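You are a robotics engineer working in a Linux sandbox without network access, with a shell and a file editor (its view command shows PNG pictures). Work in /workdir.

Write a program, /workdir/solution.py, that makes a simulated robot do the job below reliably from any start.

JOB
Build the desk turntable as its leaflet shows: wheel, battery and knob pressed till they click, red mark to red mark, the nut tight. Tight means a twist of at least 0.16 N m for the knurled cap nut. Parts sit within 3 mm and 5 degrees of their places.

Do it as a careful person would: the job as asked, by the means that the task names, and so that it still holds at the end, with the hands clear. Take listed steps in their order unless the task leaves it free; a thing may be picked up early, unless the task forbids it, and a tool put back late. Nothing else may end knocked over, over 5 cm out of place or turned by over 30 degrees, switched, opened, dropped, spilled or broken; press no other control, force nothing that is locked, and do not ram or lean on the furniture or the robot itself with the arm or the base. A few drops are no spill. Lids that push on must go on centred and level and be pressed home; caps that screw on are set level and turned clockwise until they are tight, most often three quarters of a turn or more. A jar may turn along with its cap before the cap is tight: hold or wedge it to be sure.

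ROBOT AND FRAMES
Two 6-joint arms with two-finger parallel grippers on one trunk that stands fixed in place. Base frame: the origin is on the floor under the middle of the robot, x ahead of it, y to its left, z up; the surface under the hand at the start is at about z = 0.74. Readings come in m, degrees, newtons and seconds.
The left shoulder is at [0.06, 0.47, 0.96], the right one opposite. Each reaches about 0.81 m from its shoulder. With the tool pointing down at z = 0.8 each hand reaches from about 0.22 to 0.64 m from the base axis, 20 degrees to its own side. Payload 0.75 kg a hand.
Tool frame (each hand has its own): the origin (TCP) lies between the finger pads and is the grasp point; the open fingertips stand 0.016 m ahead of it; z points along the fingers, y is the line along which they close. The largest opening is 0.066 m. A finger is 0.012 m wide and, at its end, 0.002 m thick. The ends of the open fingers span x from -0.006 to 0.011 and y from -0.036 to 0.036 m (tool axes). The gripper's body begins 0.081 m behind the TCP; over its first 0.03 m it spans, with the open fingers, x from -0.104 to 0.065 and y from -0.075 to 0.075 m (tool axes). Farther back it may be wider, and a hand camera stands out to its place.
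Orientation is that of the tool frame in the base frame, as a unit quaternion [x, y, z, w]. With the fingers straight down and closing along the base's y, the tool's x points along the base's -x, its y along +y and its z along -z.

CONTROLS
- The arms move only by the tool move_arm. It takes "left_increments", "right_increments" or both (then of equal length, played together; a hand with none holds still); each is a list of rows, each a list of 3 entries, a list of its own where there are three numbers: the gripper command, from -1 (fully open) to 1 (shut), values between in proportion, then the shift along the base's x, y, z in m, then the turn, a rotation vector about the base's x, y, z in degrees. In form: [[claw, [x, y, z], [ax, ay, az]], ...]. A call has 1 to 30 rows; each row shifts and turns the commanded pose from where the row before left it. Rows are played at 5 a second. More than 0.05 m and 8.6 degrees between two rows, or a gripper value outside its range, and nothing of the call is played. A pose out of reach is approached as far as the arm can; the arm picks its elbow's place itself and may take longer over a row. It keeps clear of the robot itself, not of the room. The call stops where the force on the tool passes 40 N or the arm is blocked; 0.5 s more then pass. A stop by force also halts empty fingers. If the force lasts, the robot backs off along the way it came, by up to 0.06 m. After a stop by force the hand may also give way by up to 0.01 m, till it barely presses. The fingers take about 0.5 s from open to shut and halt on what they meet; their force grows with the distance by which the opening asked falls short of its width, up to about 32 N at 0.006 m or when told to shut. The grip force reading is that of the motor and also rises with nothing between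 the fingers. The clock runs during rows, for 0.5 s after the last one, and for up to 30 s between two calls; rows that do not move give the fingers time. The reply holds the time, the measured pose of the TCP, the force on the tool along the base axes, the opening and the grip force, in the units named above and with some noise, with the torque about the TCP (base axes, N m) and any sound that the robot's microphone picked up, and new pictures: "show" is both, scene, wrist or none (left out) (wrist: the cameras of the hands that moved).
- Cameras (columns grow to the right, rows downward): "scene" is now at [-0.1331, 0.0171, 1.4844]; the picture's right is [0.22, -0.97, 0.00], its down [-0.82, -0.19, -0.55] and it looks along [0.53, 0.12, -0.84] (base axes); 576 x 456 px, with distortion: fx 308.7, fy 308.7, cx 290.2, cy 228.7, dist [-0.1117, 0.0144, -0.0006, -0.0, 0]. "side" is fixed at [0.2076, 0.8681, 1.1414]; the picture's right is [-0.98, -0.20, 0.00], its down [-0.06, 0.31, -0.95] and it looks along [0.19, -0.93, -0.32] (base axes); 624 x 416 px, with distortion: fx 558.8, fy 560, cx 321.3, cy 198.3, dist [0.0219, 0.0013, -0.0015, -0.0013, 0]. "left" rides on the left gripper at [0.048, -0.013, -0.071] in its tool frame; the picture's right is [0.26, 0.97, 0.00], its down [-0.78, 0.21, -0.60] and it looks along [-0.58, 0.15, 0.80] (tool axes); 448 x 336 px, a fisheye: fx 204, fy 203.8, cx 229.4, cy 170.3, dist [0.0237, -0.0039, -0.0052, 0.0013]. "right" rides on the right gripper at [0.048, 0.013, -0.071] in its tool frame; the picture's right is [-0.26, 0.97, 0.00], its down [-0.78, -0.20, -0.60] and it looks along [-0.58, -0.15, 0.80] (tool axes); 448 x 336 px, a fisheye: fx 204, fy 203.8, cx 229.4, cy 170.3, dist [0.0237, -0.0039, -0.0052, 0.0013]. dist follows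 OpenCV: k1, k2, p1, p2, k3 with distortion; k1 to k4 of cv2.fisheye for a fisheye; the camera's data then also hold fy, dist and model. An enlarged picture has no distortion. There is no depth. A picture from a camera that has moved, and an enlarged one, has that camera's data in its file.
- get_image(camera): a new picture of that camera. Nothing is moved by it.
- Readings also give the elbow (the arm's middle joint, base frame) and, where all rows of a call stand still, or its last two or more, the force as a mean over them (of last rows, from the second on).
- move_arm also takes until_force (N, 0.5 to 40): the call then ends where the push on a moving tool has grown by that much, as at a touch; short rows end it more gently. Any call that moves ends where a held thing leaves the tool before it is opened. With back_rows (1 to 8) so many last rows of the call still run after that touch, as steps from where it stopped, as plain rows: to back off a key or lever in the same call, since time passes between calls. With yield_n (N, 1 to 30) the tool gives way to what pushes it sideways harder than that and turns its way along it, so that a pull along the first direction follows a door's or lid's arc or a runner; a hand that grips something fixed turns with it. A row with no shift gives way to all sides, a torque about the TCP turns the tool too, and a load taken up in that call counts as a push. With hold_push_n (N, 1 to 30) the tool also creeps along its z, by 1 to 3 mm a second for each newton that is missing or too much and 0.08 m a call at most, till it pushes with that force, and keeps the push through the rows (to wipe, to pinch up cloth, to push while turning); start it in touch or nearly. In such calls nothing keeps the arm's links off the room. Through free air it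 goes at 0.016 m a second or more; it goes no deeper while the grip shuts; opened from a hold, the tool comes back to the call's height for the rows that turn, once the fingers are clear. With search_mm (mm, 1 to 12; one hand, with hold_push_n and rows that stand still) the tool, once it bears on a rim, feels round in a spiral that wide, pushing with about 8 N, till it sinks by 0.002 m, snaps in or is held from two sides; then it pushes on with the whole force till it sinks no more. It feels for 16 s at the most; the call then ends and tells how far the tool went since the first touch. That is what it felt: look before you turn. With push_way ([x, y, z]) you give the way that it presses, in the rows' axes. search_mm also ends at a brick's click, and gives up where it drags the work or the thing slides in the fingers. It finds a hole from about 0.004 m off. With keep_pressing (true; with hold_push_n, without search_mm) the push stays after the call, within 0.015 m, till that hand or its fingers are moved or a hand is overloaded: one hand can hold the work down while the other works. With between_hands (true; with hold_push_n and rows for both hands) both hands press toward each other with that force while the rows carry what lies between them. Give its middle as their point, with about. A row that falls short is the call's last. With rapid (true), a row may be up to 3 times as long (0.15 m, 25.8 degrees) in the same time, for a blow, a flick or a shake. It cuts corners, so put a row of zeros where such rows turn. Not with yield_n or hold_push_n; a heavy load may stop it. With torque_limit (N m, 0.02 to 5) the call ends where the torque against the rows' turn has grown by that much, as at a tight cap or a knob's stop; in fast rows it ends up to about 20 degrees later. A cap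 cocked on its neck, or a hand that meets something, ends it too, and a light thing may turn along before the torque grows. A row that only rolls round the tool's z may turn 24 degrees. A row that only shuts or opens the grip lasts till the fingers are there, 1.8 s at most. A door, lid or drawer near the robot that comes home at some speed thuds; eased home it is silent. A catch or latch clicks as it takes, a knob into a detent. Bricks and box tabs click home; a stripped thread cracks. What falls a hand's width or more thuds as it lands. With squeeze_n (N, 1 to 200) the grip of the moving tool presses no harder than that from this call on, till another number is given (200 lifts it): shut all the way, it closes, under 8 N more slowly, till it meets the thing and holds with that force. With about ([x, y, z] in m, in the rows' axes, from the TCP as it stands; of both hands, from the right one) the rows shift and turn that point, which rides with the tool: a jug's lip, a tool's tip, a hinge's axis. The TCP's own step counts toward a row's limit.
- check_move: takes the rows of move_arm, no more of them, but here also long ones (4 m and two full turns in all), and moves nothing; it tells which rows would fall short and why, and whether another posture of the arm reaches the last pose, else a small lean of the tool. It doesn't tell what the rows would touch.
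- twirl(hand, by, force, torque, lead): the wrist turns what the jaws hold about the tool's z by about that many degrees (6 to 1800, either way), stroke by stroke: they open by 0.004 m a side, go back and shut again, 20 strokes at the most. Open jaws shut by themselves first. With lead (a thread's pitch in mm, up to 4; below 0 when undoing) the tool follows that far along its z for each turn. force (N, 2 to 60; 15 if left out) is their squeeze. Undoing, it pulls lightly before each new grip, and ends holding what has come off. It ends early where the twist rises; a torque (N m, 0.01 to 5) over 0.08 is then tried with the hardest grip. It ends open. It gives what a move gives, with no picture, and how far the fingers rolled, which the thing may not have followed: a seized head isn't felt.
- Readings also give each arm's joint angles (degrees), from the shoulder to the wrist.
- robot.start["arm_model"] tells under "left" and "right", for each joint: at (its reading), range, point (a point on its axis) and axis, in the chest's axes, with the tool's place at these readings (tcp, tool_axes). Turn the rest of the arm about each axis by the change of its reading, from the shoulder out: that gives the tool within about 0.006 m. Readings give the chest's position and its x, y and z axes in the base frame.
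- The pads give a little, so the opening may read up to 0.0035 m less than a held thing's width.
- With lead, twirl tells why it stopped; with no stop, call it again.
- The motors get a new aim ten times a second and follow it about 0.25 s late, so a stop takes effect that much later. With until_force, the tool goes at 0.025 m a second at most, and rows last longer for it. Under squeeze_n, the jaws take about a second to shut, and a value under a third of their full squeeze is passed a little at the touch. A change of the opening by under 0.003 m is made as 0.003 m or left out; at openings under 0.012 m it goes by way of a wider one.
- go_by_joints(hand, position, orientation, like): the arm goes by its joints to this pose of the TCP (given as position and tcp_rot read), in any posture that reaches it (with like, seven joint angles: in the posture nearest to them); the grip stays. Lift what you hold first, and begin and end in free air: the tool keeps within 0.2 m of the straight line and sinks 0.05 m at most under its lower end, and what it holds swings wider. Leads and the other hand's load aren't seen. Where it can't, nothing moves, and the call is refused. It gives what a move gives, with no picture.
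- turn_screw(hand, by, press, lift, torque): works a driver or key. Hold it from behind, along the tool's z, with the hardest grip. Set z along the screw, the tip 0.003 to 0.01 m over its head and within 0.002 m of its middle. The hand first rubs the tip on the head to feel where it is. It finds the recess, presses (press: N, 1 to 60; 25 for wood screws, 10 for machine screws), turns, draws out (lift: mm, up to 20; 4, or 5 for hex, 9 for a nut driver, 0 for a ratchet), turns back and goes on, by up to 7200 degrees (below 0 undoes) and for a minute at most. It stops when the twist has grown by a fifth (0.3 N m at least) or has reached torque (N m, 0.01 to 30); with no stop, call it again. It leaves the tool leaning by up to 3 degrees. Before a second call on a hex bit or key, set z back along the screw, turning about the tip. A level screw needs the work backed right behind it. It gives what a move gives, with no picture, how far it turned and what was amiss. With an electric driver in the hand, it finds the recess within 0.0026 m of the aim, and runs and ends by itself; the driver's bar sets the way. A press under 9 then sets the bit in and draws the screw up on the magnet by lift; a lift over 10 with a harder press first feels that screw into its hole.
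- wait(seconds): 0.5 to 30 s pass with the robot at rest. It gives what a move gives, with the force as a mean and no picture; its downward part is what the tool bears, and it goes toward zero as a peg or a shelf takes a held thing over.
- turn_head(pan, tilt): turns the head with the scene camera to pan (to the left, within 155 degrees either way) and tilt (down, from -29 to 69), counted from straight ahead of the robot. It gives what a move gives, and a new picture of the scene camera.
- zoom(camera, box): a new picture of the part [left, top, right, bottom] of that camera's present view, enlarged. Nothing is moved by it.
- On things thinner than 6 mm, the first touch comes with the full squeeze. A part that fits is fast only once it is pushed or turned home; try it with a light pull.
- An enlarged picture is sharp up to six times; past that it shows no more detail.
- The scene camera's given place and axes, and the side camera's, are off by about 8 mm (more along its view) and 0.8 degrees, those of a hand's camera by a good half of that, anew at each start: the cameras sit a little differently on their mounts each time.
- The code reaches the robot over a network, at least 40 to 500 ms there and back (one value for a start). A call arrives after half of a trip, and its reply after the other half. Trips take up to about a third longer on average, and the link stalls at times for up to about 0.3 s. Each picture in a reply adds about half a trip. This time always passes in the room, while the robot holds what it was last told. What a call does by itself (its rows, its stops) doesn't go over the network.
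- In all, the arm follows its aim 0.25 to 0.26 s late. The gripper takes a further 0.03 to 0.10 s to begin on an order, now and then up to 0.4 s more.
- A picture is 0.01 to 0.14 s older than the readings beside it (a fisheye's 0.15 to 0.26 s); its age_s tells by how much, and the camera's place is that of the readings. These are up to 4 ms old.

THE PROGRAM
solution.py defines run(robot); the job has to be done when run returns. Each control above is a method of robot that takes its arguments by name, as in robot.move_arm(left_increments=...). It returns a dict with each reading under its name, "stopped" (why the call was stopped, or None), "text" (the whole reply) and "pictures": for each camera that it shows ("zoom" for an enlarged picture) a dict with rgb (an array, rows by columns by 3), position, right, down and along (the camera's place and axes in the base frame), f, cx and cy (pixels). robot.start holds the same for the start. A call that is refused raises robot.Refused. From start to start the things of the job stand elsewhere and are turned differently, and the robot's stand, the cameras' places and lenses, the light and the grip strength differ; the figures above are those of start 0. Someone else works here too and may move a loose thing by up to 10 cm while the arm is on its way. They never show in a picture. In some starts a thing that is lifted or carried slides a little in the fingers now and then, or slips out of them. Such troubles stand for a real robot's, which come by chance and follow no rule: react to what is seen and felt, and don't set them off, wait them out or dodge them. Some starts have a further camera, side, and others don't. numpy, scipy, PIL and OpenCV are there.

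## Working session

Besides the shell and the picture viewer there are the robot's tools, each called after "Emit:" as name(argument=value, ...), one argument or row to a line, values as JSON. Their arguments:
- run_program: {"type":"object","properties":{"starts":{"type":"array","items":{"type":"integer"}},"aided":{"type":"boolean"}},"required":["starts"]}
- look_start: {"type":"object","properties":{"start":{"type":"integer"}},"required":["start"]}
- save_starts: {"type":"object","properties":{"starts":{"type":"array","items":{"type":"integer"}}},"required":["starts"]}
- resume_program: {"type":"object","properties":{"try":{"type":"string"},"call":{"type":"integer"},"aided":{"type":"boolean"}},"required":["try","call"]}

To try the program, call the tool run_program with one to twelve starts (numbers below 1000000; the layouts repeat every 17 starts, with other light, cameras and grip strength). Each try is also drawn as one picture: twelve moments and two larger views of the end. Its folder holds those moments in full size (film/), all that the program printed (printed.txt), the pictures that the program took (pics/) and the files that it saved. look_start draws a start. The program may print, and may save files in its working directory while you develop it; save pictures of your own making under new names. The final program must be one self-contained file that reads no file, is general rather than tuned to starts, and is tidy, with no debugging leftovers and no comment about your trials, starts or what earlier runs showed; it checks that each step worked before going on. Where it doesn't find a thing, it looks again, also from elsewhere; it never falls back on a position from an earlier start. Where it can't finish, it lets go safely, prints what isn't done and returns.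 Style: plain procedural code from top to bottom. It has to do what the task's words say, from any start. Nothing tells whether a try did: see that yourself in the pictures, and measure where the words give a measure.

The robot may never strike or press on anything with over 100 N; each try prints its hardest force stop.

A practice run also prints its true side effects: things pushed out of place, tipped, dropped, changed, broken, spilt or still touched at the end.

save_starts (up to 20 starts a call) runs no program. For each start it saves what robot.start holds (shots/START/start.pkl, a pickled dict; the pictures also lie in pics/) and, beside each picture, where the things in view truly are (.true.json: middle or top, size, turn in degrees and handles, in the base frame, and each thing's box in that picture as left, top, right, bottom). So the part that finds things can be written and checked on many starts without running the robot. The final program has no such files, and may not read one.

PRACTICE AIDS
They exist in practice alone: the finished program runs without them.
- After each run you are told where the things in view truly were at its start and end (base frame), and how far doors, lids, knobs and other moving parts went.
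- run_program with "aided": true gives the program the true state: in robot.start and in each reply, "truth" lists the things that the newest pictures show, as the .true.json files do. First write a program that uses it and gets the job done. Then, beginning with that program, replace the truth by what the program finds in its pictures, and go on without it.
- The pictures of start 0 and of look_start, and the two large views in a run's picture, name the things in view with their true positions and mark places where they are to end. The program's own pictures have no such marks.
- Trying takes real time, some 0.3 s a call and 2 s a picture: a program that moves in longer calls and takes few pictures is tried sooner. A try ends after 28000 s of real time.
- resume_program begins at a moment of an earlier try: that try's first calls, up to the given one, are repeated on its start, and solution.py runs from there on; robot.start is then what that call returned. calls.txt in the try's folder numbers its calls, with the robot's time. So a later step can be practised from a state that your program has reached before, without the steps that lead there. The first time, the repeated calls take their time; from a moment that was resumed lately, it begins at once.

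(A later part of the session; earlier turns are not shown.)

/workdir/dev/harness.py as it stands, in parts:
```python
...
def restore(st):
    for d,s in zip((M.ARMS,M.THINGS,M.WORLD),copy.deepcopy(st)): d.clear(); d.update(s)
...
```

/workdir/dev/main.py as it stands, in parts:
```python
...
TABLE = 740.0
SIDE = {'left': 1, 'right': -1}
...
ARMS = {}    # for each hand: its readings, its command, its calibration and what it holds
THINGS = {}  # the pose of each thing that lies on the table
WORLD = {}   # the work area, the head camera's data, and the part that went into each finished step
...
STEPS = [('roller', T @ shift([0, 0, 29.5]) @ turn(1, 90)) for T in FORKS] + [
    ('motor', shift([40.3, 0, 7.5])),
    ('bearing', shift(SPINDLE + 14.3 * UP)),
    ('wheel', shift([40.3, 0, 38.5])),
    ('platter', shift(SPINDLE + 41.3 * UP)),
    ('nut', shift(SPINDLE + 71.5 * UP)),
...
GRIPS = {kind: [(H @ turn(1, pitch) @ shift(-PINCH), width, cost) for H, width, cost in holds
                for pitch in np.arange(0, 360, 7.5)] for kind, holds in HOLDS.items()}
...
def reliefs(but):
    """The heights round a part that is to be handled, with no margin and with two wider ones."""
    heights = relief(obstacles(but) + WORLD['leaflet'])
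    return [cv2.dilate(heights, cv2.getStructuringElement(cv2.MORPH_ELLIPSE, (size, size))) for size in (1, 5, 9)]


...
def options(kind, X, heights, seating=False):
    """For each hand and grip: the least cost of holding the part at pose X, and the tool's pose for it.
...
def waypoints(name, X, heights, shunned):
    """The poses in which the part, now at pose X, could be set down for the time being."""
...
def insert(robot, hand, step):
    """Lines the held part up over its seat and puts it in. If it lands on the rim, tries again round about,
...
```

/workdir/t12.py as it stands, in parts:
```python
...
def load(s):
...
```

```bash
cd /workdir; cat dev/main.py | sed -n 1200,1830p
```

```text
    arm = ARMS[hand]
    views = []
    for opening in (34, 50, WIDEST):
        set_jaws(robot, hand, opening, 4)
        view = zoom(robot, hand, (112, 84, 336, 252))
        view.update(camera=arm['eye'], blinds=[], shape=fingers_shape(arm['opening']))
        view['shape']['solids'] = []
        views.append(view)
    trials = []
    for depth in (-10, -5, 0, 5, 10):
        X = slide(views[-1]['shape'], shift(arm['eye'][:3, 2] * depth), views[-1], 14, shrink=3, level=False)[1]
        X = fit(views[-1]['shape'], X, views[-1:], [5, 5, 5, 0.2, 0.2, 0.2], reaches=(16, 10, 6, 4))[0]
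        trials.append(fit(views[-1]['shape'], X, views, [4, 4, 4, 0.4, 0.4, 0.4], reaches=(6, 4, 3), expected=np.eye(4)))
    X, quality = best_of(trials)
    eye = inv(X) @ arm['eye']
    arm['eye fix'], arm['eye'] = arm['eye fix'] @ inv(arm['eye']) @ eye, eye
    return quality


def solve_zeros(sightings, base):
    """Finds the joints' zero errors and the base's pose from sightings of the base. Returns the worst misfit too."""
    def misfits(x):
        zeros, X = {'left': x[:6], 'right': x[6:12]}, on_table(*x[12:15]) @ shift(UP * x[15])
        errors = [offset(forward(hand, q + zeros[hand]) @ FLANGE, X @ tool) for hand, q, tool in sightings]
        priors = np.r_[x[:12] / np.tile([1, 1, 1, 4, 4, 4], 2), (x[12:14] - base[:2, 3]) / 12, x[15] / 2]
        return np.r_[np.ravel(np.array(errors) * [1, 1, 1, 4, 4, 4]), priors]

    result = least_squares(misfits, np.r_[np.zeros(12), base[:2, 3], heading(base[:, 0]), 0])
    ARMS['left']['zero'], ARMS['right']['zero'] = result.x[:6], result.x[6:12]
    return on_table(*result.x[12:15]) @ shift(UP * result.x[15]), np.abs(result.fun[:6 * len(sightings)]).max()


def sight_base(view, X, radius, blinds=()):
    """The base's pose in a hand's view, sought within radius of X, and how well it fits."""
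    shape, freedom = shape_of('base'), (30, 30, 30, 5, 5, 5)
    trials = []
    for yaw in (0, -5, 5):
        start = slide(shape, X @ turn(2, yaw), view, radius, blinds, 4, level=False)[1]
        trials.append(fit(shape, start, [view], freedom, blinds, (16, 8, 4, 3, 3)))
        if trials[-1][1] > 0.7:
            break
    return best_of(trials)


def calibrate(robot):
    """Calibrates the fingers, the joints and the head camera by views of the base. Tells whether they agree."""
    seen, sightings = THINGS['base'], []
    for hand in SIDE:
        for k, (swing, tilt, distance) in enumerate([(0, 10, 350), (-35, 15, 290), (0, 25, 360), (35, 15, 290)]):
            centre = apply(THINGS['base'], 14 * UP)
            travel(robot, hand, viewpoint(hand, centre, swing, tilt, distance))
            if k == 0 and find_fingers(robot, hand) < 0.7:
                return False
            view = look(robot, hand, centre, 170)
            X, quality = sight_base(view, THINGS['base'], 50)
            if quality < 0.55:
                return False
            sightings.append((hand, ARMS[hand]['joints'], inv(X) @ view['tool']))
            THINGS['base'], misfit = solve_zeros(sightings, seen)
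        park(robot, hand)
    view = look(robot, 'scene', apply(seen, 14 * UP), 130)
    X, quality = fit(SHAPES['base'], seen, [view], (10, 10, 10, 0.6, 0.6, 0.6), reaches=(8, 4, 3, 3))
    if quality < 0.55 or misfit > 4:
        return False
    WORLD['head fix'] = inv(view['given']) @ THINGS['base'] @ inv(X) @ view['camera']
    return True



# ---------------------------------------------------------------- picking and carrying

HOVER = 45.0


def nearest_alike(kind, goal, X):
    """The pose as good as the goal that a part reaches from pose X by the least turn."""
    if kind not in ROUND:
        return max(goal @ SYMMETRIES[kind], key=lambda Y: np.trace(Y[:3, :3].T @ X[:3, :3]))
    axis = goal[:3, 2] * (-1 if kind == 'roller' and goal[:3, 2] @ X[:3, 2] < 0 else 1)
    return pose(Rotation.align_vectors([axis], [X[:3, 2]])[0].as_matrix() @ X[:3, :3], goal[:3, 3])


def refine(name, view, radius):
    """A lying thing's pose in a hand's view, sought within radius of where it was, and how well it fits."""
    shape, X, blinds = shape_of(kind_of(name)), THINGS[name], obstacles(but=name)
    start = slide(shape, X, view, radius, blinds, 3)[1]
    return best_of(fit(shape, Y, [view], (6, 6, 1, 1, 1, 10), blinds, (12, 6, 4, 3)) for Y in (X, start))


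def inspect(robot, hand, name):
    """Brings the places of a thing and its neighbours up to date by the hand's camera.
    Returns how much lower than the table the arm sees them, or None if the thing is not there."""
    kind = kind_of(name)
    middle = middle_of(kind, THINGS[name])
    view = look(robot, hand, middle, SIZES[kind] + 45)
    seen = [name]
    for other in [other for other in THINGS if other != name]:
        if norm(middle_of(kind_of(other), THINGS[other]) - middle) < SIZES[kind_of(other)] + 45:
            X, quality = refine(other, view, 6)
            if quality > 0.6 and len(outline(SHAPES[kind_of(other)], X, view)[0]) > 80:
                THINGS[other] = X
                seen.append(other)
    X, quality = refine(name, view, 12)
    if quality < 0.68 and kind not in ('base', 'guard'):
        X, quality = best_of([(X, quality), recognise(kind, view, middle, 20, obstacles(but=name))])
    if quality < 0.5:
        WORLD['in vain'].setdefault(kind, []).append(THINGS.pop(name)[:3, 3])
        return None
    THINGS[name] = read_label(X, view) if kind == 'battery' else X
    sink = np.clip(TABLE - min(corners(kind_of(each), THINGS[each])[:, 2].min() for each in seen), 0, 8)
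    THINGS.update({each: raised(THINGS[each], sink) for each in seen})
    return sink


def gripping(hand):
    return ARMS[hand]['opening'] > max(ARMS[hand]['width'] - 6, 1)


def held_pose(hand):
    return tool_pose(hand) @ ARMS[hand]['held']


def let_go(robot, hand, rise=HOVER):
    """Opens the jaws where the hand stands and lifts it clear."""
    ARMS[hand]['part'] = None
    set_jaws(robot, hand, ARMS[hand]['width'] + PLAY, 4)
    glide(robot, hand, raised(tool_pose(hand), rise))


def approach(robot, name, seat, shunned):
    """Brings a hand over a thing, ready for its next move. Returns that move, or None."""
    for _ in range(3):
        move = plan(name, seat, shunned)
        if move is None:
            return None
        hand = move['hand']
        park(robot, OTHER[hand])
        ARMS[hand].update(claw=claw_for(move['width'] + PLAY), width=move['width'])
        if not travel(robot, hand, raised(move['pick'], HOVER)) or (sink := inspect(robot, hand, name)) is None:
            return None
        target = nearest_alike(kind_of(name), THINGS[name], move['pick'] @ inv(move['grip'])) @ move['grip']
        change = offset(target, move['pick'])
        cost = strain(hand, kind_of(name), target[None], slack=3) + crowding(target[None], move['width'], reliefs(but=name))
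        if norm(change[:3]) < 20 and norm(change[3:]) < 15 and np.isfinite(cost):
            return {**move, 'pick': raised(target, -sink), 'pose': raised(THINGS[name], -sink)}
    return None


def pick(robot, name, seat, shunned=None):
    """Takes hold of a thing for its next move. Returns that move, or None if it did not work."""
    move = approach(robot, name, seat, shunned)
    if move is None:
        return None
    hand, arm = move['hand'], ARMS[move['hand']]
    if (settle(robot, hand, raised(move['pick'], 22), within=1.5, tries=3) and glide(robot, hand, move['pick'], pace=8)
            and settle(robot, hand, move['pick'], within=2, tries=1)):
        set_jaws(robot, hand, 0, 5)
        if gripping(hand) and arm['opening'] < move['width'] + 2.5:
            del THINGS[name]
            arm.update(part=name, held=inv(tool_pose(hand)) @ move['pose'], origin=move['pick'])
            arm['held'][1, 3] -= apply(arm['held'] @ move['grip'], PINCH)[1]
            return move
    arm['setbacks'].append(move['pick'])
    let_go(robot, hand)
    return None


def find_held(robot, hand, least=0.35):
    """Brings the pose of the part between the fingers up to date. Tells whether it is there."""
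    arm, kind = ARMS[hand], kind_of(ARMS[hand]['part'])
    if not gripping(hand):
        return False
    view = look(robot, hand, middle_of(kind, held_pose(hand)), SIZES[kind] + 8)
    trials = []
    for swing in (0, 15, -15, 30, -30):
        X = view['tool'] @ shift(PINCH) @ turn(1, swing) @ shift(-PINCH) @ arm['held']
        for start, reach in ((X, 12), (slide(SHAPES[kind], X, view, 8, shrink=5, level=False)[1], 24)):
            trials.append(fit(SHAPES[kind], start, [view], (3, 3, 3, 5, 5, 5), (), (reach, 12, 6, 4, 3), X, spacing=6))
        X, quality = best_of(trials)
        if quality > 0.55:
            break
    if quality > least:
        arm['held'] = inv(view['tool']) @ X
    return quality > least


def tool_for(hand, goal):
    """The tool's pose that puts the held part at the goal."""
    return nearest_alike(kind_of(ARMS[hand]['part']), goal, held_pose(hand)) @ inv(ARMS[hand]['held'])


def set_down(robot, hand, place):
    """Stands the held part on the table."""
    name = ARMS[hand]['part']
    find_held(robot, hand)
    if gripping(hand):
        glide(robot, hand, tool_for(hand, place), pace=8)
        THINGS[name] = nearest_alike(kind_of(name), place, held_pose(hand))
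    let_go(robot, hand)


def put_aside(robot, hand):
    """Frees a hand of the part that it still holds; that part is then to be found afresh."""
    arm, name = ARMS[hand], ARMS[hand]['part']
    heights = reliefs(but=name)
    trials = [(arm['origin'] @ arm['held'], -1000, arm['origin'])]
    for X in waypoints(name, held_pose(hand), heights, np.zeros(heights[0].shape, bool)):
        tools = X @ SYMMETRIES[kind_of(name)] @ inv(arm['held'])
        costs = strain(hand, kind_of(name), tools) + crowding(tools, arm['width'], heights)
        trials.append((X, -costs.min(), tools[costs.argmin()]))
    place, _, tool = best_of(trials)
    if not gripping(hand) or travel(robot, hand, raised(tool, 25)):
        set_down(robot, hand, place)
        THINGS.pop(name, None)


# ---------------------------------------------------------------- fitting

# How high over its seat a part first meets it.
ENTRY = {'roller': 14.5, 'motor': 6.5, 'bearing': 66.7, 'wheel': 9, 'platter': 39.7, 'nut': 9.5, 'guard': 14, 'knob': 12,
         'battery': 6}
CLICKING = ('wheel', 'knob', 'battery')
SWING = 160.0   # how far the wrist rolls either way in a stroke
TIGHT = 0.19    # N m: the twist asked of the nut, with a margin for the noise of its reading


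def find_base(robot, hand, seat, blinds):
    """Brings the base's pose up to date by the hand's camera. Returns the view, or None if the base is not there."""
    view = look(robot, hand, apply(THINGS['base'], seat[:3, 3] * [0.7, 0.7, 0] + 20 * UP), 110)
    X, quality = fit(shape_of('base'), THINGS['base'], [view], (4, 4, 4, 1, 1, 2), blinds, (8, 4, 3, 3))
    if quality < 0.6:
        X, quality = best_of([(X, quality), sight_base(view, THINGS['base'], 30, blinds)])
    if quality < 0.45:
        return None
    THINGS['base'] = X
    return view


def aim(robot, hand, step):
    """The tool's pose that seats the held part, by fresh looks at the part and the base; None if that can't be done."""
    kind, seat = STEPS[step]
    if not find_held(robot, hand) or find_base(robot, hand, seat, moved(SHAPES[kind], held_pose(hand))['solids']) is None:
        return None
    target = tool_for(hand, THINGS['base'] @ seat)
    return target if np.isfinite(strain(hand, kind, target[None], slack=8)) else None


def press(robot, hand, target, force):
    """Pushes down with a force that grows evenly, rocking a little, and eases off again."""
    q = joints_for(hand, target)
    way = np.sign(joints_for(hand, raised(target, -5)) - q)
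    forces = np.r_[np.arange(2, force, 3), [force] * 4]
    pushes = [[np.cos(k * np.pi / 2), np.sin(k * np.pi / 2), -f] for k, f in enumerate(forces)]
    play(robot, hand, [command_for(hand, q, way, push) for push in pushes], still=0)
    follow(robot, hand, [ARMS[hand]['joints']] * 3)


def press_home(robot, hand, target, kind, clicks):
    """Presses a part that clicks harder and harder until it has, and any other lightly."""
    for force in (12, 18, 25, 32) if kind in CLICKING else (4,):
        if kind not in CLICKING or WORLD['clicks'] == clicks:
            press(robot, hand, target, force)


def wind_back(robot, hand):
    """Rolls the wrist back to the start of a stroke."""
    roll(robot, hand, SIDE[hand] * ARMS[hand]['joints'][5] - SWING, 23)


def lower_in(robot, hand, kind, target):
    """Lowers the part straight into its seat. Tells whether it got past the rim, and the spindle's shoulder."""
    for depth in (6.5, 17) if kind in ('bearing', 'platter') else (6.5,):
        glide(robot, hand, raised(target, ENTRY[kind] - depth), pace=3)
        if height_over(hand, target) > ENTRY[kind] - depth + 3.5:
            return False
    return glide(robot, hand, target, pace=5)


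def start_thread(robot, hand, target):
    """Sets the nut on the spindle and gives it one stroke. Tells whether the thread has drawn it down."""
    glide(robot, hand, raised(target, ENTRY['nut'] - 3), pace=2, push=-UP)
    before = height_over(hand, target)
    roll(robot, hand, SWING + SIDE[hand] * ARMS[hand]['joints'][5], 12)
    return height_over(hand, target) < min(before - 0.6, ENTRY['nut'] - 0.5)


def leaning(target, seat, corner, share, inset, height):
    """The tool's pose that tips the battery onto one of its corners, that far from the pocket's corner."""
    R, (x, y) = seat[:3, :3], corner
    step = np.r_[R @ [-inset * x, -inset * y, height], R @ [-4.5 * y * share, 10 * x * share, 0]]
    return twisted(target, step, apply(seat, [11 * x, 25 * y, 0]))


def hook_in(robot, hand, target, seat, attempt):
    """The battery's pocket has no lead-in: dips one corner in, pushes it into the pocket's corner,
    rights the battery there and presses. Tells whether it went down."""
    clicks, choices = WORLD['clicks'], [(1, 1), (-1, 1), (1, -1), (-1, -1)]
    tools = np.array([leaning(target, seat, corner, 1, 0, 2) for corner in choices])
    costs = strain(hand, 'battery', tools, slack=8) + crowding(tools, ARMS[hand]['width'] - PLAY, reliefs(but=None))
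    corner = choices[np.argsort(costs)[attempt % max(np.isfinite(costs).sum(), 1)]]
    settle(robot, hand, leaning(target, seat, corner, 1, 3, 10), within=1.2, tries=4)
    glide(robot, hand, leaning(target, seat, corner, 1, 3, -1), pace=3)
    path = [joints_for(hand, leaning(target, seat, corner, share, 0, -1)) for share in np.linspace(1, 0, 8)]
    way = np.sign(joints_for(hand, leaning(target, seat, corner, 1, 0, -6)) - path[0]) * [0, 1, 1, 0, 0, 0]
    pushes = [seat[:3, :3] @ [corner[0] * force, corner[1] * force, -2] for force in (0.5, 1, 1.5, 1.8)]
    play(robot, hand, [command_for(hand, path[0], way, push) for push in pushes])
    follow(robot, hand, path, pushes[-1])
    press(robot, hand, target, 15)
    return WORLD['clicks'] > clicks or height_over(hand, target) < 2.5


def insert(robot, hand, step):
    """Lines the held part up over its seat and puts it in. If it lands on the rim, tries again round about,
    allowing for the hand's drift on the way down. Returns the tool's pose at the seat, or None if that fails."""
    (kind, seat), drift = STEPS[step], np.zeros(3)
    for attempt in range(14):
        if kind == 'nut':
            wind_back(robot, hand)
        target = aim(robot, hand, step)
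        if target is None:
            return None
        stray = apply(turn(2, 137.5 * attempt), [0.3 * np.sqrt(max(attempt - 3, 0)), 0, 0])
        over = shift(stray - drift) @ target
        if not settle(robot, hand, raised(over, ENTRY[kind] + 3), within=2 if kind == 'battery' else 0.6, tries=6):
            return None
        if kind == 'battery':
            entered = hook_in(robot, hand, target, THINGS['base'] @ seat, attempt)
        elif kind == 'nut':
            entered = start_thread(robot, hand, over)
        else:
            entered = lower_in(robot, hand, kind, over)
            drift += 0.4 * np.clip((tool_pose(hand) - target)[:3, 3] - stray, -2, 2) * [1, 1, 0]
        if entered:
            return target
        glide(robot, hand, raised(over, ENTRY[kind] + 8))
    return None


def check_seat(robot, hand, step):
    """Looks at a part on the base. Returns its pose, or None if it is not seen, and whether it sits in its place."""
    kind, seat = STEPS[step]
    view = find_base(robot, hand, seat, moved(SHAPES[kind], THINGS['base'] @ seat)['solids'])
    if view is None:
        return None, False
    place, blinds = THINGS['base'] @ seat, moved(shape_of('base'), THINGS['base'])['solids']
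    X, quality = best_of(fit(SHAPES[kind], raised(place, height), [view], (1, 1, 5, 4, 4, 4), blinds, (8, 4, 3, 3))
                         for height in (0, 3, 7, 12))
    if quality < 0.4:
        return None, False
    X = read_label(X, view) if kind == 'battery' else X
    error = offset(X, nearest_alike(kind, place, X), middle_of(kind, place))
    return X, norm(error[:2]) < 2.2 and -4 < error[2] < 2.3 and norm(error[3:]) < 5


def over_nut(hand, X):
    """The tool's pose for turning the nut at pose X: upright, the fingertips clear of the platter's hub."""
    tips = np.r_[X[:2, 3], max(X[2, 3] + 3, THINGS['base'][2, 3] + 75.5)]
    return nearest_alike('nut', shift(tips) @ UPSIDE_DOWN, tool_pose(hand)) @ shift([-1.5, 0, -17])


def find_nut(robot, hand, X):
    """Looks between the open fingers for the nut at pose X. Tells whether it stands on the spindle."""
    ARMS[hand]['held'] = inv(tool_pose(hand)) @ X
    if not find_held(robot, hand, least=0.5):
        return False
    X = held_pose(hand)
    return 66 < X[2, 3] - THINGS['base'][2, 3] < 86 and angle_between(X[:3, 2], UP) < 10


def grip_nut(robot, hand, seat):
    """Lets go of the nut, rolls back, and takes hold of it again in its middle. Tells whether it is on the spindle."""
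    arm, X = ARMS[hand], held_pose(hand)
    set_jaws(robot, hand, arm['width'] + PLAY, 3)
    wind_back(robot, hand)
    if not find_nut(robot, hand, X):
        glide(robot, hand, raised(tool_pose(hand), 30))
        find_base(robot, hand, seat, ())
        X = THINGS['base'] @ seat
        settle(robot, hand, raised(over_nut(hand, X), 22), within=1.5)
        if not any(find_nut(robot, hand, raised(X, height)) for height in (0, 7)):
            return False
    X = held_pose(hand)
    settle(robot, hand, over_nut(hand, X), within=1, tries=5)
    arm['held'] = inv(tool_pose(hand)) @ X
    arm['held'][1, 3] = 0
    set_jaws(robot, hand, 0, 4)
    return gripping(hand) and arm['opening'] < arm['width'] + 2.5


def twist_nut(robot, hand):
    """Turns the nut on in short steps, bearing down so that the base stays.
    Returns the twist that it takes; that is the peak, since the pads slip from rib to rib."""
    follow(robot, hand, [ARMS[hand]['joints']], push=-4 * UP)
    twists = []
    while len(twists) < 4 and sum(twists[-2:]) < 0.54:
        twists.append(abs(roll(robot, hand, 6, 4)[hand + '_wrist_torque'][2]))
    follow(robot, hand, [ARMS[hand]['joints']] * 2)
    return np.mean(sorted(twists)[-2:])


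def tighten(robot, hand, seat):
    """Screws the nut down, stroke by stroke. Tells whether it is tight; None if it has come off the spindle.
    The twist read at the end of a free stroke is the wrist's own friction."""
    arm, frictions, snug = ARMS[hand], [0.04], False
    for _ in range(15):
        if not any(grip_nut(robot, hand, seat) for _ in range(3)):
            return None
        follow(robot, hand, [arm['joints']], still=0)
        if snug:
            twist = twist_nut(robot, hand) - np.mean(frictions)
            if twist > TIGHT:
                return True
            snug = twist > 0.08
        else:
            stroke = roll(robot, hand, SWING + SIDE[hand] * arm['joints'][5], 12, torque_limit=0.12)
            twist = stroke[hand + '_wrist_torque'][2]
            snug = bool(stroke['stopped']) or abs(twist) > 0.13
            frictions += [] if snug else [twist]
    return False


def tap_home(robot, hand, kind, X, clicks):
    """Presses with the shut fingertips on a part that stands at pose X, not quite home."""
    middle = middle_of(kind, X)
    top = np.r_[middle[:2], corners(kind, X)[:, 2].max()]
    T = pointing(heading(top - shoulder(hand)), lean(hand, top))
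    target = shift(top - apply(T, [2.5, 0, 17])) @ T
    ARMS[hand]['claw'] = claw_for(12)
    travel(robot, hand, raised(target, 8))
    settle(robot, hand, raised(target, 4), within=1.5, tries=2)
    glide(robot, hand, target, pace=3)
    press_home(robot, hand, target, kind, clicks)
    let_go(robot, hand, rise=HOVER + 15)


def audit(robot, steps):
    """Looks at the parts of these steps from aslant, in doubt from both sides.
    One that is out of its place is to be fitted again."""
    doubtful = dict.fromkeys(steps)
    for hand in SIDE:
        if doubtful:
            park(robot, OTHER[hand])
            travel(robot, hand, viewpoint(hand, apply(THINGS['base'], 30 * UP), 0, 25, 260))
        for step in list(doubtful):
            name = WORLD['done'].pop(step)
            doubtful[step], seated = check_seat(robot, hand, step)
            WORLD['done'][step] = name
            if seated:
                del doubtful[step]
    for step, X in doubtful.items():
        name = WORLD['done'].pop(step)
        if X is not None:
            THINGS[name] = X


def click_home(robot, hand, step, clicks):
    """Presses again on a part that has not clicked yet. Tells whether it has then."""
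    for _ in range(2):
        if WORLD['clicks'] == clicks and (X := check_seat(robot, hand, step)[0]) is not None:
            tap_home(robot, hand, STEPS[step][0], X, clicks)
    return WORLD['clicks'] > clicks


def mount(robot, hand, step):
    """Fits the held part and checks it. A part that does not go in stays in the hand."""
    (kind, seat), name, clicks = STEPS[step], ARMS[hand]['part'], WORLD['clicks']
    target = insert(robot, hand, step)
    if target is None:
        return
    if kind == 'nut':
        tight = tighten(robot, hand, seat)
        let_go(robot, hand)
        if tight is not None:
            WORLD['done'][step] = name
            WORLD['doubts'][step] = None if tight else 'the nut is not tight'
        return
    press_home(robot, hand, target, kind, clicks)
    let_go(robot, hand, rise=max(HOVER, ENTRY[kind] + 10))
    if kind in CLICKING:
        fast = click_home(robot, hand, step, clicks)
        WORLD['doubts'][step] = None if fast else f'the {kind} has not clicked'
    else:
        fast = check_seat(robot, hand, step)[1]
    WORLD['done'][step] = name
    if not fast:
        audit(robot, [step])


def advance(robot, name, step, stand=None, shunned=None):
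    """Makes one move with a part: to its seat if that can be done, else to a better place on the table."""
    kind, seat = STEPS[step]
    move = pick(robot, name, (THINGS['base'] if stand is None else stand) @ seat, shunned)
    if move is None:
        return
    hand, arm, place = move['hand'], ARMS[move['hand']], move['place']
    if (glide(robot, hand, raised(tool_pose(hand), 15), pace=6, still=0)
            and travel(robot, hand, raised(move['put'], ENTRY[kind] + 14 if place is None else 25))):
        mount(robot, hand, step) if place is None else set_down(robot, hand, place)
    elif gripping(hand) and norm((tool_pose(hand) - move['pick'])[:2, 3]) < 40:
        arm['setbacks'].append(move['pick'])
        set_down(robot, hand, move['pose'])
    if arm['part'] and gripping(hand):
        arm['setbacks'].append(move['put'])
    elif arm['part']:
        let_go(robot, hand)


def clear(robot, names, stand, shunned):
    """Takes the first of these parts that can be moved out of the shunned cells. Tells whether there was one."""
    for name in names:
        steps = [step for step, (kind, _) in enumerate(STEPS) if kind == kind_of(name)]
        if steps and plan(name, stand @ STEPS[steps[0]][1], shunned):
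            advance(robot, name, steps[0], stand, shunned)
            return True
    return False


def pull_base(robot, stand):
    """Slides the base by its spindle to its new stand."""
    move = pick(robot, 'base', stand)
    if move is not None:
        hand = move['hand']
        here = tool_pose(hand)
        target = shift((stand - held_pose(hand))[:3, 3] * [1, 1, 0]) @ here
        glide(robot, hand, target, pace=8, push=3 * unit((target - here)[:3, 3]))
        follow(robot, hand, [ARMS[hand]['joints']] * 2)
        THINGS['base'] = on_table(*held_pose(hand)[:2, 3], heading(held_pose(hand)[:, 0]))
        let_go(robot, hand, rise=60)



# ---------------------------------------------------------------- the job

PATIENCE = 16   # moves in a row that may pass without a further part being fitted


def wake(robot):
    WORLD.update({'done': {}, 'doubts': {}, 'clicks': 0, 'gazes': 0, 'in vain': {}, 'stuck': [],
                  'head fix': np.eye(4), 'calibrated': False})
    for hand in SIDE:
        ARMS[hand] = {'zero': np.zeros(6), 'trim': np.zeros(6), 'claw': -1, 'part': None, 'setbacks': [],
                      'eye fix': np.eye(4), 'lens': robot.start['pictures'][hand]}
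    note(robot.start)
    for hand, arm in ARMS.items():
        arm.update(eye=inv(tool_pose(hand)) @ camera_pose(arm['lens']), command=arm['read'])
        jump(robot, hand, PARKED)
    shift_gaze(robot)


def steps_due():
    return [step for step in range(len(STEPS)) if step not in WORLD['done']]


def make_room(robot, name, seat):
    """Looks closely at a part that no grip seems to suit. If still none does, moves one of its neighbours away."""
    kind = kind_of(name)
    middle = middle_of(kind, THINGS[name])
    hand = min(SIDE, key=lambda hand: norm(middle - shoulder(hand)))
    travel(robot, hand, viewpoint(hand, middle, 0, lean(hand, middle) / 3, 220))
    if inspect(robot, hand, name) is None:
        return
    if plan(name, THINGS['base'] @ seat):
        return advance(robot, name, steps_due()[0])
    near = norm((GROUND - middle)[..., :2], axis=2) < SIZES[kind] + 40
    clear(robot, [other for other in in_the_way(near) if other != name], THINGS['base'], near)


def fit_next_part(robot):
    """Moves the part that is due toward its seat; one that lies nowhere may be in its seat already.
    What the platter will cover is checked before, and the guard at the end."""
    step = steps_due()[0]
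    kind, seat = STEPS[step]
    names = [name for name in THINGS if kind_of(name) == kind]
    moves = {name: move for name in names if (move := plan(name, THINGS['base'] @ seat))}
    if moves:
        advance(robot, min(moves, key=lambda name: moves[name]['cost']), step)
    elif names:
        make_room(robot, names[0], seat)
    elif kind != 'nut':
        WORLD['done'][step] = next(name for name in missing() if kind_of(name) == kind)
        audit(robot, [step])
    due = [STEPS[step][0] for step in steps_due()]
    if step in WORLD['done'] and due[:1] in (['platter'], []):
        audit(robot, [step for step in WORLD['done'] if STEPS[step][0] in (('roller', 'bearing') if due else ('guard',))])


def next_move(robot):
    """Looks over the table and does the one thing that is due."""
    survey(robot)
    for hand in SIDE:
        if ARMS[hand]['part']:
            return put_aside(robot, hand)
    wanted = ['base'] + [STEPS[step][0] for step in steps_due()[:None if WORLD['gazes'] < 2 else 1] if WORLD['calibrated']]
    if any(kind_of(name) in wanted for name in missing()):
        shift_gaze(robot)
        survey(robot)
        if WORLD['calibrated']:
            look_around(robot, wanted)
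    if 'base' not in THINGS:
        return
    if not WORLD['calibrated']:
        WORLD['calibrated'] = calibrate(robot)
        return THINGS.clear()
    stand = choose_stand() if awkwardness(THINGS['base']) > 3 else THINGS['base']
    if stand is THINGS['base'] or not plan('base', stand):
        return fit_next_part(robot)
    way = corridor(THINGS['base'], stand)
    names = [name for name in in_the_way(way) if name not in WORLD['stuck']]
    if not names:
        pull_base(robot, stand)
    elif not clear(robot, names, stand, way | footprint([stand], 25)):
        WORLD['stuck'] += names


def run(robot):
    wake(robot)
    most, idle = 0, 0
    while steps_due() and idle < PATIENCE:
        try:
            next_move(robot)
        except Exception as error:
            print('A move was broken off:', repr(error))
        idle = 0 if len(WORLD['done']) > most else idle + 1
        most = max(most, len(WORLD['done']))
    for hand in SIDE:
        if ARMS[hand]['part']:
            put_aside(robot, hand)
        park(robot, hand)
    faults = [*filter(None, WORLD['doubts'].values()), *[f'the {STEPS[step][0]} is not fitted' for step in steps_due()]]
    print('Not done: ' + '; '.join(faults) + '.' if faults else 'The turntable is built.')
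```

```bash
cd /workdir; cat lg; cat dev/stub.py; W=200 ./lg 024_start55 0 9999 'plan |pull_base|choose_stand|EXC|make_room|advance|inspect' | cut -c1-200 | tail -60
```

```text
#!/bin/bash
# lg RUN [from] [to] [regex]: compact log
grep -v "joints allow\|CHECKPOINT\|= search" /workdir/runs/$1/log.txt | awk -v a=${2:-0} -v b=${3:-99999} '{n=substr($0,2,4)+0; if(n>=a&&n<=b) print}' | sed -E 's/^\[ *([0-9]+) +([0-9]+)\.[0-9]\] */\1 /; s/ -> (True|None)//; s/ +/ /g; s/(glide|settle|travel|press) (left|right) <[^>]*>/\1/; s/ (left|right) / /; s/(move_arm None )?hand out of reach, approached as far as the arm can://; s/(plan [a-z]+( [0-9])?) <[^>]*>/\1/; s/ = / /; s/the commanded pose is now.*//' | grep -E "${4:-.}" | cut -c1-${W:-170}
import sys; sys.path.insert(0,'/workdir/dev')
import harness as H
def run(robot): H.go(robot)
371 choose_stand -> <367.5,21.5,740.8 t0.6 y-46> 
371 plan platter 
371 make_room platter <-45.0,0.0,41.3 t0.0 y0>
373 inspect platter -> 4.96 [[0.77]] <588.2,-273.7,741.1 t0.9 y2>
373 plan platter 
373 make_room 
378 choose_stand -> <367.5,21.5,740.8 t0.6 y-46> 
378 plan platter 
378 make_room platter <-45.0,0.0,41.3 t0.0 y0>
380 inspect platter -> 4.79 [[0.76]] <588.4,-273.5,741.1 t0.9 y2>
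380 plan platter 
380 make_room 
385 choose_stand -> <367.5,21.5,740.8 t0.6 y-46> 
385 plan platter 
385 make_room platter <-45.0,0.0,41.3 t0.0 y0>
387 inspect platter -> 4.86 [[0.75]] <588.4,-273.6,741.1 t0.9 y1>
387 plan platter 
387 make_room 
392 choose_stand -> <367.5,21.5,740.8 t0.6 y-46> 
392 plan platter 
392 make_room platter <-45.0,0.0,41.3 t0.0 y0>
394 inspect platter -> 5.06 [[0.76]] <588.3,-273.6,741.1 t0.9 y1>
394 plan platter 
394 make_room 
399 choose_stand -> <367.5,21.5,740.8 t0.6 y-46> 
399 plan platter 
399 make_room platter <-45.0,0.0,41.3 t0.0 y0>
401 inspect platter -> 4.84 [[0.77]] <588.3,-273.5,741.0 t0.8 y-2>
401 plan platter 
401 make_room 
406 choose_stand -> <367.5,21.5,740.8 t0.6 y-46> 
406 plan platter 
406 make_room platter <-45.0,0.0,41.3 t0.0 y0>
408 inspect platter -> 4.81 [[0.76]] <588.3,-273.4,741.1 t0.9 y0>
408 plan platter 
408 make_room 
413 choose_stand -> <367.5,21.5,740.8 t0.6 y-46> 
413 plan platter 
413 make_room platter <-45.0,0.0,41.3 t0.0 y0>
415 inspect platter -> 5.05 [[0.77]] <588.2,-273.4,741.1 t0.9 y2>
415 plan platter 
415 make_room 
420 choose_stand -> <367.5,21.5,740.8 t0.6 y-46> 
420 plan platter 
420 make_room platter <-45.0,0.0,41.3 t0.0 y0>
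422 inspect platter -> 4.70 [[0.76]] <588.4,-273.5,741.1 t0.9 y3>
422 plan platter 
422 make_room 
427 choose_stand -> <367.5,21.5,740.8 t0.6 y-46> 
427 plan platter 
427 make_room platter <-45.0,0.0,41.3 t0.0 y0>
429 inspect platter -> 4.85 [[0.76]] <588.2,-273.4,741.1 t0.9 y2>
429 plan platter 
429 make_room 
434 choose_stand -> <367.5,21.5,740.8 t0.6 y-46> 
434 plan platter 
434 make_room platter <-45.0,0.0,41.3 t0.0 y0>
436 inspect platter -> 4.78 [[0.78]] <588.2,-273.4,741.1 t0.9 y1>
436 plan platter 
436 make_room 
```

```bash
cd /workdir; cat dev/harness.py
```

```text
"""Dev harness: logs, overlays, checkpoints, replay."""
import sys, os, time, pickle, copy, traceback, glob
sys.path.insert(0,'/workdir/dev')
import numpy as np, cv2
import main as M
np.set_printoptions(precision=1,suppress=True,linewidth=200)
S=dict(call=0,t=0,depth=0,log=None,fits=[],truth={},save=True,npic=0,replies={},last=None)
def log(*a):
    print(f"[{S['call']:4d} {S['t']:6.1f}]"+'  '*S['depth'],*a,file=S['log'],flush=True)
class Proxy:
    def __init__(s,robot): s.robot=robot; s.start=robot.start; s.Refused=robot.Refused
    def __getattr__(s,name):
        def call(**k):
            S['call']+=1
            try: r=getattr(s.robot,name)(**k)
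            except s.Refused as e: log('REFUSED',name,e); raise
            S['t']=r.get('time_s',S['t'])
            if 'left_position' in r: S['last']=r
            if S['save']:
                with open('replies.pkl','ab') as f:
                    pickle.dump((S['call'],name,k,{**r,'pictures':{c:{a:b for a,b in p.items() if a!='rgb' or name=='turn_head'} for c,p in r.get('pictures',{}).items()}}),f)
            extra=[l for l in r['text'].split('\n') if not l.startswith(('time_s','left_','right_','chest','head pan','left joints allow','right joints allow','truth')) and l.strip()]
            if r.get('heard'): log('heard',r['heard'])
            extra=[l for l in extra if not l.startswith(('stops so far','heard'))]
            if name!='zoom' and (r.get('stopped') or extra and name!='turn_head' and extra!=['ok']): log('<<',name,r.get('stopped'),' | '.join(extra)[:300])
            seen={}
            for t in r.get('truth') or []: seen.setdefault(t['name'],[]).append(t)
            S['truth'].update(seen)
            return r
        return call
def short(a):
    if isinstance(a,np.ndarray):
        if a.shape==(4,4): return f"<{a[0,3]:.1f},{a[1,3]:.1f},{a[2,3]:.1f} t{M.angle_between(a[:3,2],M.UP*np.sign(a[2,2]+1e-9)):.1f} y{M.heading(a[:,0]):.0f}>"
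        return str(a) if a.size<8 else '.'
    if isinstance(a,dict): return ('{'+' '.join(f'{k}={short(v)}' for k,v in a.items() if k!='grip')+'}') if 'grip' in a else '.'
    if isinstance(a,tuple): return '('+' '.join(map(short,a))+')'
    if isinstance(a,(float,np.floating)): return f'{a:.2f}'
    if isinstance(a,(str,int,bool,np.bool_,np.integer)) or a is None: return str(a)
    return ''
def overlay(tag):
    byview={}
    for shape,X,q,views,blinds in S['fits']:
        for v in views:
            e=byview.setdefault(id(v),(v,{}))[1]; k=len(shape['edges'])
            if k not in e or q>e[k][2]: e[k]=(shape,X,q,blinds)
    S['fits'].clear()
    for v,e in byview.values():
        im=np.clip(v['image'],0,255).astype('u1'); y=14
        for shape,X,q,blinds in e.values():
            for u in M.outline(v.get('shape',shape),X,v,blinds,5)[1]: cv2.circle(im,(int(u[0]*16),int(u[1]*16)),12,(255,0,255),-1,cv2.LINE_AA,4)
        cv2.putText(im,f"{v.get('call',0)} {tag} "+' '.join(f'{x[2]:.2f}' for x in e.values()),(3,14),0,0.5,(255,0,0),1,cv2.LINE_AA)
        cv2.imwrite(f"{S['dir']}/{v.get('call',0):04d}_{tag}.jpg",im[...,::-1],[1,92])
    return [[round(x[2],2) for x in e.values()] for v,e in byview.values()]
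def trace(name,pic=False,post=None,enter=False):
    if not hasattr(M,name): return
    f=getattr(M,name)
    def g(*a,**k):
        args=' '.join(filter(None,map(short,a)))
        if enter: log(name,args); S['depth']+=1
        if pic: S['fits'].clear()
        try: r=f(*a,**k)
        finally: S['depth']-=enter
        o=overlay(name) if pic else ''
        p=post(r,*a) if post else ''
        if p is not None: log('=',name,'' if enter else args,'->',short(r),o,p)
        return r
    setattr(M,name,g)
def miss(r,robot,hand,target,*a,**k):
    L=S['last']; return f"err{M.offset(M.tool_pose(hand),target)} F{np.array(L[hand+'_wrist_force'])}"
def state(): return copy.deepcopy((M.ARMS,M.THINGS,{k:v for k,v in M.WORLD.items()}))
def restore(st):
    for d,s in zip((M.ARMS,M.THINGS,M.WORLD),copy.deepcopy(st)): d.clear(); d.update(s)
def checkpoint():
    if S['save']: pickle.dump(state(),open(f"cp/{S['call']:04d}.pkl",'wb'))
def install(dir='ov',logfile='log.txt'):
    S['log']=open(logfile,'w') if logfile else sys.stdout; S['dir']=dir; os.makedirs(dir,exist_ok=True)
    if S['save']: os.makedirs('cp',exist_ok=True)
    fit=M.fit
    def fit2(shape,X,views,freedom,blinds=(),*a,**k):
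        r=fit(shape,X,views,freedom,blinds,*a,**k); S['fits'].append((shape,r[0],r[1],views,blinds)); return r
    M.fit=fit2
    zoom=M.zoom
    def zoom2(*a,**k):
        v=zoom(*a,**k); v['call']=S['call']; return v
    M.zoom=zoom2
    ov=M.overview
    def ov2(*a,**k):
        S['view']=ov(*a,**k); return S['view']
    M.overview=ov2
    def surveyed(r,*a,**k):
        S['fits'].clear(); v=S['view']; im=np.clip(v['image'],0,255).astype('u1')
        for n,X in M.THINGS.items():
            for u in M.outline(M.shape_of(M.kind_of(n)),X,v,M.obstacles(n),3)[1]: cv2.circle(im,(int(u[0]*16),int(u[1]*16)),8,(255,0,255),-1,cv2.LINE_AA,4)
        cv2.imwrite(f"{S['dir']}/{v['call']:04d}_survey.jpg",im[...,::-1],[1,92])
        return 'missing '+str([n for n in M.NAMES if n not in M.THINGS and n not in M.WORLD['done'].values()])
    trace('survey',post=surveyed); trace('search',post=lambda r,robot,n,*a:short(M.THINGS.get(n)))
    for n in ('calibrate','advance','pick','mount','insert','pull_base','set_down','tighten','put_aside','tap_home','audit','look_around','twist_nut','grip_nut','make_room','click_home','hook_in','start_thread'): trace(n,enter=True)
    trace('find_fingers'); trace('choose_stand'); trace('plan'); trace('solve_zeros',post=lambda *a:str([M.ARMS[h]['zero'] for h in M.SIDE]))
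    trace('inspect',True,lambda r,robot,h,n:short(M.THINGS.get(n)))
    trace('find_held',True,lambda r,robot,h,*a:f"{M.ARMS[h]['held'][:3,3]} z{M.ARMS[h]['held'][:3,2]*57.3} w{M.ARMS[h]['opening']:.1f}")
    trace('find_base',True,lambda *a:short(M.THINGS.get('base')))
    trace('check_seat',True,lambda r,robot,h,step,*a:'' if r[0] is None else str(M.offset(r[0],M.nearest_alike(M.STEPS[step][0],M.THINGS['base']@M.STEPS[step][1],r[0]),M.middle_of(M.STEPS[step][0],r[0]))))
    for n in ('glide','settle','travel','press'): trace(n,post=miss)
    trace('roll',post=lambda r,robot,h,*a,**k:f"q{M.ARMS[h]['joints'][5]:.1f} T{r[h+'_wrist_torque'][2]} w{M.ARMS[h]['opening']:.1f} z{M.held_pose(h)[2,3]-M.THINGS['base'][2,3]:.1f}")
    trace('set_jaws',post=lambda r,robot,h,*a:f"w{M.ARMS[h]['opening']:.1f}")
    for n in ('next_move','mount','tighten'):
        def wrap(f,n=n):
            def g(*a,**k):
                log('---- CHECKPOINT',n,S['call']); checkpoint()
                try: return f(*a,**k)
                except Exception:
                    if n=='next_move': log('EXC',traceback.format_exc()); S['depth']=0
                    raise
            return g
        setattr(M,n,wrap(getattr(M,n)))
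def go(robot,body=None,resume=None):
    install(); p=Proxy(robot)
    if resume:
        restore(pickle.load(open(f'/workdir/runs/{resume[0]}/cp/{resume[1]:04d}.pkl','rb'))); S['call']=resume[1]; S['last']=robot.start
        M.wake=lambda r:None; M.WORLD.setdefault('doubts',{})
    t=time.time()
    try: (body or M.run)(p)
    except Exception as e:
        log(traceback.format_exc()); print('EXC',repr(e)[:200])
    print('done',len(M.WORLD['done']),'cpu',round(time.process_time()),'calls',S['call'],'t',S['t'],'real',round(time.time()-t))
class Replay:
    class Refused(Exception): pass
    def __init__(s,run,call):
        s.run=f'/workdir/runs/{run}'; s.R={}; s.n=call; s.start=None
        with open(s.run+'/replies.pkl','rb') as f:
            try:
                while True: c,name,k,r=pickle.load(f); s.R[c]=(name,k,r)
            except EOFError: pass
        fs=sorted(glob.glob(s.run+'/pics/*_zoom.png'),key=lambda f:int(f.split('/')[-1].split('_')[0])); cs=[c for c in s.R if s.R[c][0]=='zoom']
        s.files=dict(zip(cs,fs[len(fs)-len(cs):]))
    def __getattr__(s,name):
        def call(**k):
            s.n+=1; n,kk,r=s.R[s.n]
            if n!=name: raise StopIteration(f'diverged at {s.n}: {name} vs {n}')
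            r=copy.deepcopy(r)
            if name=='zoom': r['pictures']['zoom']['rgb']=cv2.imread(s.files[s.n])[...,::-1]
            return r
        return call
def replay(run,call,logfile=None):
    S['save']=False
    if S['log'] is None: install('/workdir/v/ov',logfile)
    restore(pickle.load(open(f'/workdir/runs/{run}/cp/{call:04d}.pkl','rb'))); S['call']=call
    return Proxy(Replay(run,call))
def truth(robot,cam,*names):
    r=robot.zoom(camera=cam,box=[60,30,390,300])
    return [(t['name'][-5:],[round(1000*c) for c in t['centre']],t['yaw'],t['tilt'],*[{a:b} for a,b in t.items() if a not in('name','centre','yaw','tilt','size','foot_top_z','box')]) for t in r.get('truth',[]) if any(n in t['name'] for n in names)]
```

```bash
cd /workdir; ls runs/024_start55/ov | tail -8; ls runs/024_start55/cp | tail -20 | tr '\n' ' '; cat t20.py; f=$(ls runs/024_start55/ov/*survey.jpg | tail -1); g=$(ls runs/024_start55/ov/*inspect.jpg | tail -1); ./mo 2 1 $f $g
```

```text
0411_survey.jpg
0415_inspect.jpg
0418_survey.jpg
0422_inspect.jpg
0425_survey.jpg
0429_inspect.jpg
0432_survey.jpg
0436_inspect.jpg
0273.pkl 0284.pkl 0297.pkl 0309.pkl 0325.pkl 0331.pkl 0338.pkl 0345.pkl 0352.pkl 0359.pkl 0366.pkl 0373.pkl 0380.pkl 0387.pkl 0394.pkl 0401.pkl 0408.pkl 0415.pkl 0422.pkl 0429.pkl import sys; sys.path.insert(0,'dev')
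import harness as H, pickle, numpy as np
from main import *
import main as M
H.restore(pickle.load(open('runs/019_start40/cp/0486.pkl','rb')))
X=THINGS['battery']; print(X.round(2))
name=kind='battery'; seat=THINGS['base']@STEPS[10][1]
heights=reliefs(but=name)
pick,_=options(kind,X,heights); put,_=options(kind,seat,heights,True)
n=len(GRIPS[kind])
def show(c): return [(i//n,(i%n)//48,7.5*(i%48)) for i in np.nonzero(np.isfinite(c))[0]]
print('pick',show(pick)); print('put',show(put))
places=waypoints(name,X,heights,np.zeros(heights[0].shape,bool))
print(len(places)); 
cs=np.array([options(kind,Y,heights)[0] for Y in places])
print('any',np.isfinite(cs+pick).any(1).sum(), np.isfinite(cs+put).any(1).sum())
print(plan(name,seat) is None)
```

View /workdir/v/a.png

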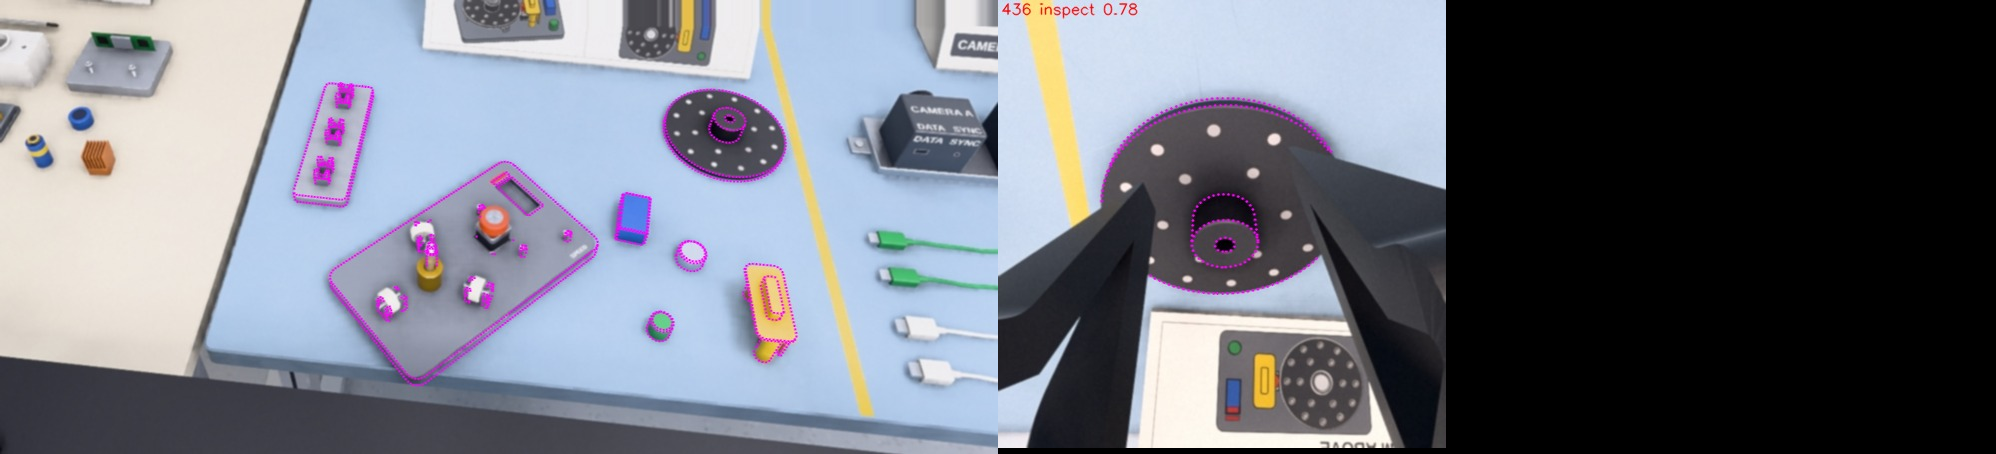

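```bash
cd /workdir; cat > t25.py <<'E'
import sys; sys.path.insert(0,'dev')
import harness as H, pickle, numpy as np
from main import *
import main as M
H.restore(pickle.load(open('runs/024_start55/cp/0429.pkl','rb')))
name=kind='platter'; X=THINGS[name]; print(X.round(2))
seat=THINGS['base']@STEPS[6][1]
heights=reliefs(but=name)
pick,_=options(kind,X,heights); put,_=options(kind,seat,heights,True)
n=len(GRIPS[kind])
def show(c): return [(int(i//n),int((i%n)//48),7.5*int(i%48),round(float(c[i]),1)) for i in np.nonzero(np.isfinite(c))[0]]
print('pick',show(pick)); print('put',show(put))
flat=[h*0+TABLE for h in heights]
print('pick free',show(options(kind,X,flat)[0]))
places=waypoints(name,X,heights,np.zeros(heights[0].shape,bool))
print(len(places)); 
print(WORLD['leaflet'][0][2:])
im=np.clip((heights[0]-740)*3,0,255).astype('u1'); im=np.dstack([im,im,np.maximum(im,WORLD['bare']*80)])
cv2.imwrite('v/a.png',cv2.resize(im[::-1,::-1],None,fx=2,fy=2))
print([ARMS[h]['zero'] for h in SIDE],[len(ARMS[h]['setbacks']) for h in SIDE])
E
python3 t25.py
```

```text
[[   1.    -0.    -0.   588.2]
 [   0.     1.    -0.  -273.4]
 [   0.     0.     1.   741. ]
 [   0.     0.     0.     1. ]]
pick []
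put [(0, 0, 135.0, 1.8), (0, 0, 142.5, 1.3), (0, 0, 150.0, 0.9), (0, 0, 157.5, 0.6), (0, 0, 165.0, 0.3), (0, 0, 172.5, 0.1), (0, 0, 180.0, 0.1), (0, 0, 187.5, 0.1), (0, 0, 195.0, 0.2), (0, 0, 202.5, 0.3), (0, 0, 210.0, 0.6), (0, 0, 217.5, 1.0), (0, 0, 225.0, 1.4), (1, 0, 135.0, 1.8), (1, 0, 142.5, 1.2), (1, 0, 150.0, 0.7), (1, 0, 157.5, 0.4), (1, 0, 165.0, 0.3), (1, 0, 172.5, 0.9), (1, 0, 180.0, 3.2), (1, 0, 187.5, 1.6), (1, 0, 195.0, 1.1), (1, 0, 202.5, 1.0), (1, 0, 210.0, 1.1), (1, 0, 217.5, 1.8), (1, 0, 225.0, 2.5)]
pick free [(1, 0, 120.0, 3.0), (1, 0, 127.5, 2.3), (1, 0, 135.0, 1.7), (1, 0, 142.5, 1.2), (1, 0, 150.0, 0.7), (1, 0, 157.5, 0.4), (1, 0, 165.0, 0.2), (1, 0, 172.5, 0.1), (1, 0, 180.0, 0.4), (1, 0, 187.5, 0.4), (1, 0, 195.0, 0.4), (1, 0, 202.5, 0.5), (1, 0, 210.0, 0.7), (1, 0, 217.5, 1.1), (1, 0, 225.0, 1.5)]
6
(array([ 740., -123.,  865.]), np.float64(315.8322339470751))
[array([ 1.2,  0.5, -0.3, -3. ,  0.3, -1.1]), array([-0.4, -0.1,  0.4,  0.9,  0.3, -0. ])] [0, 0]
```

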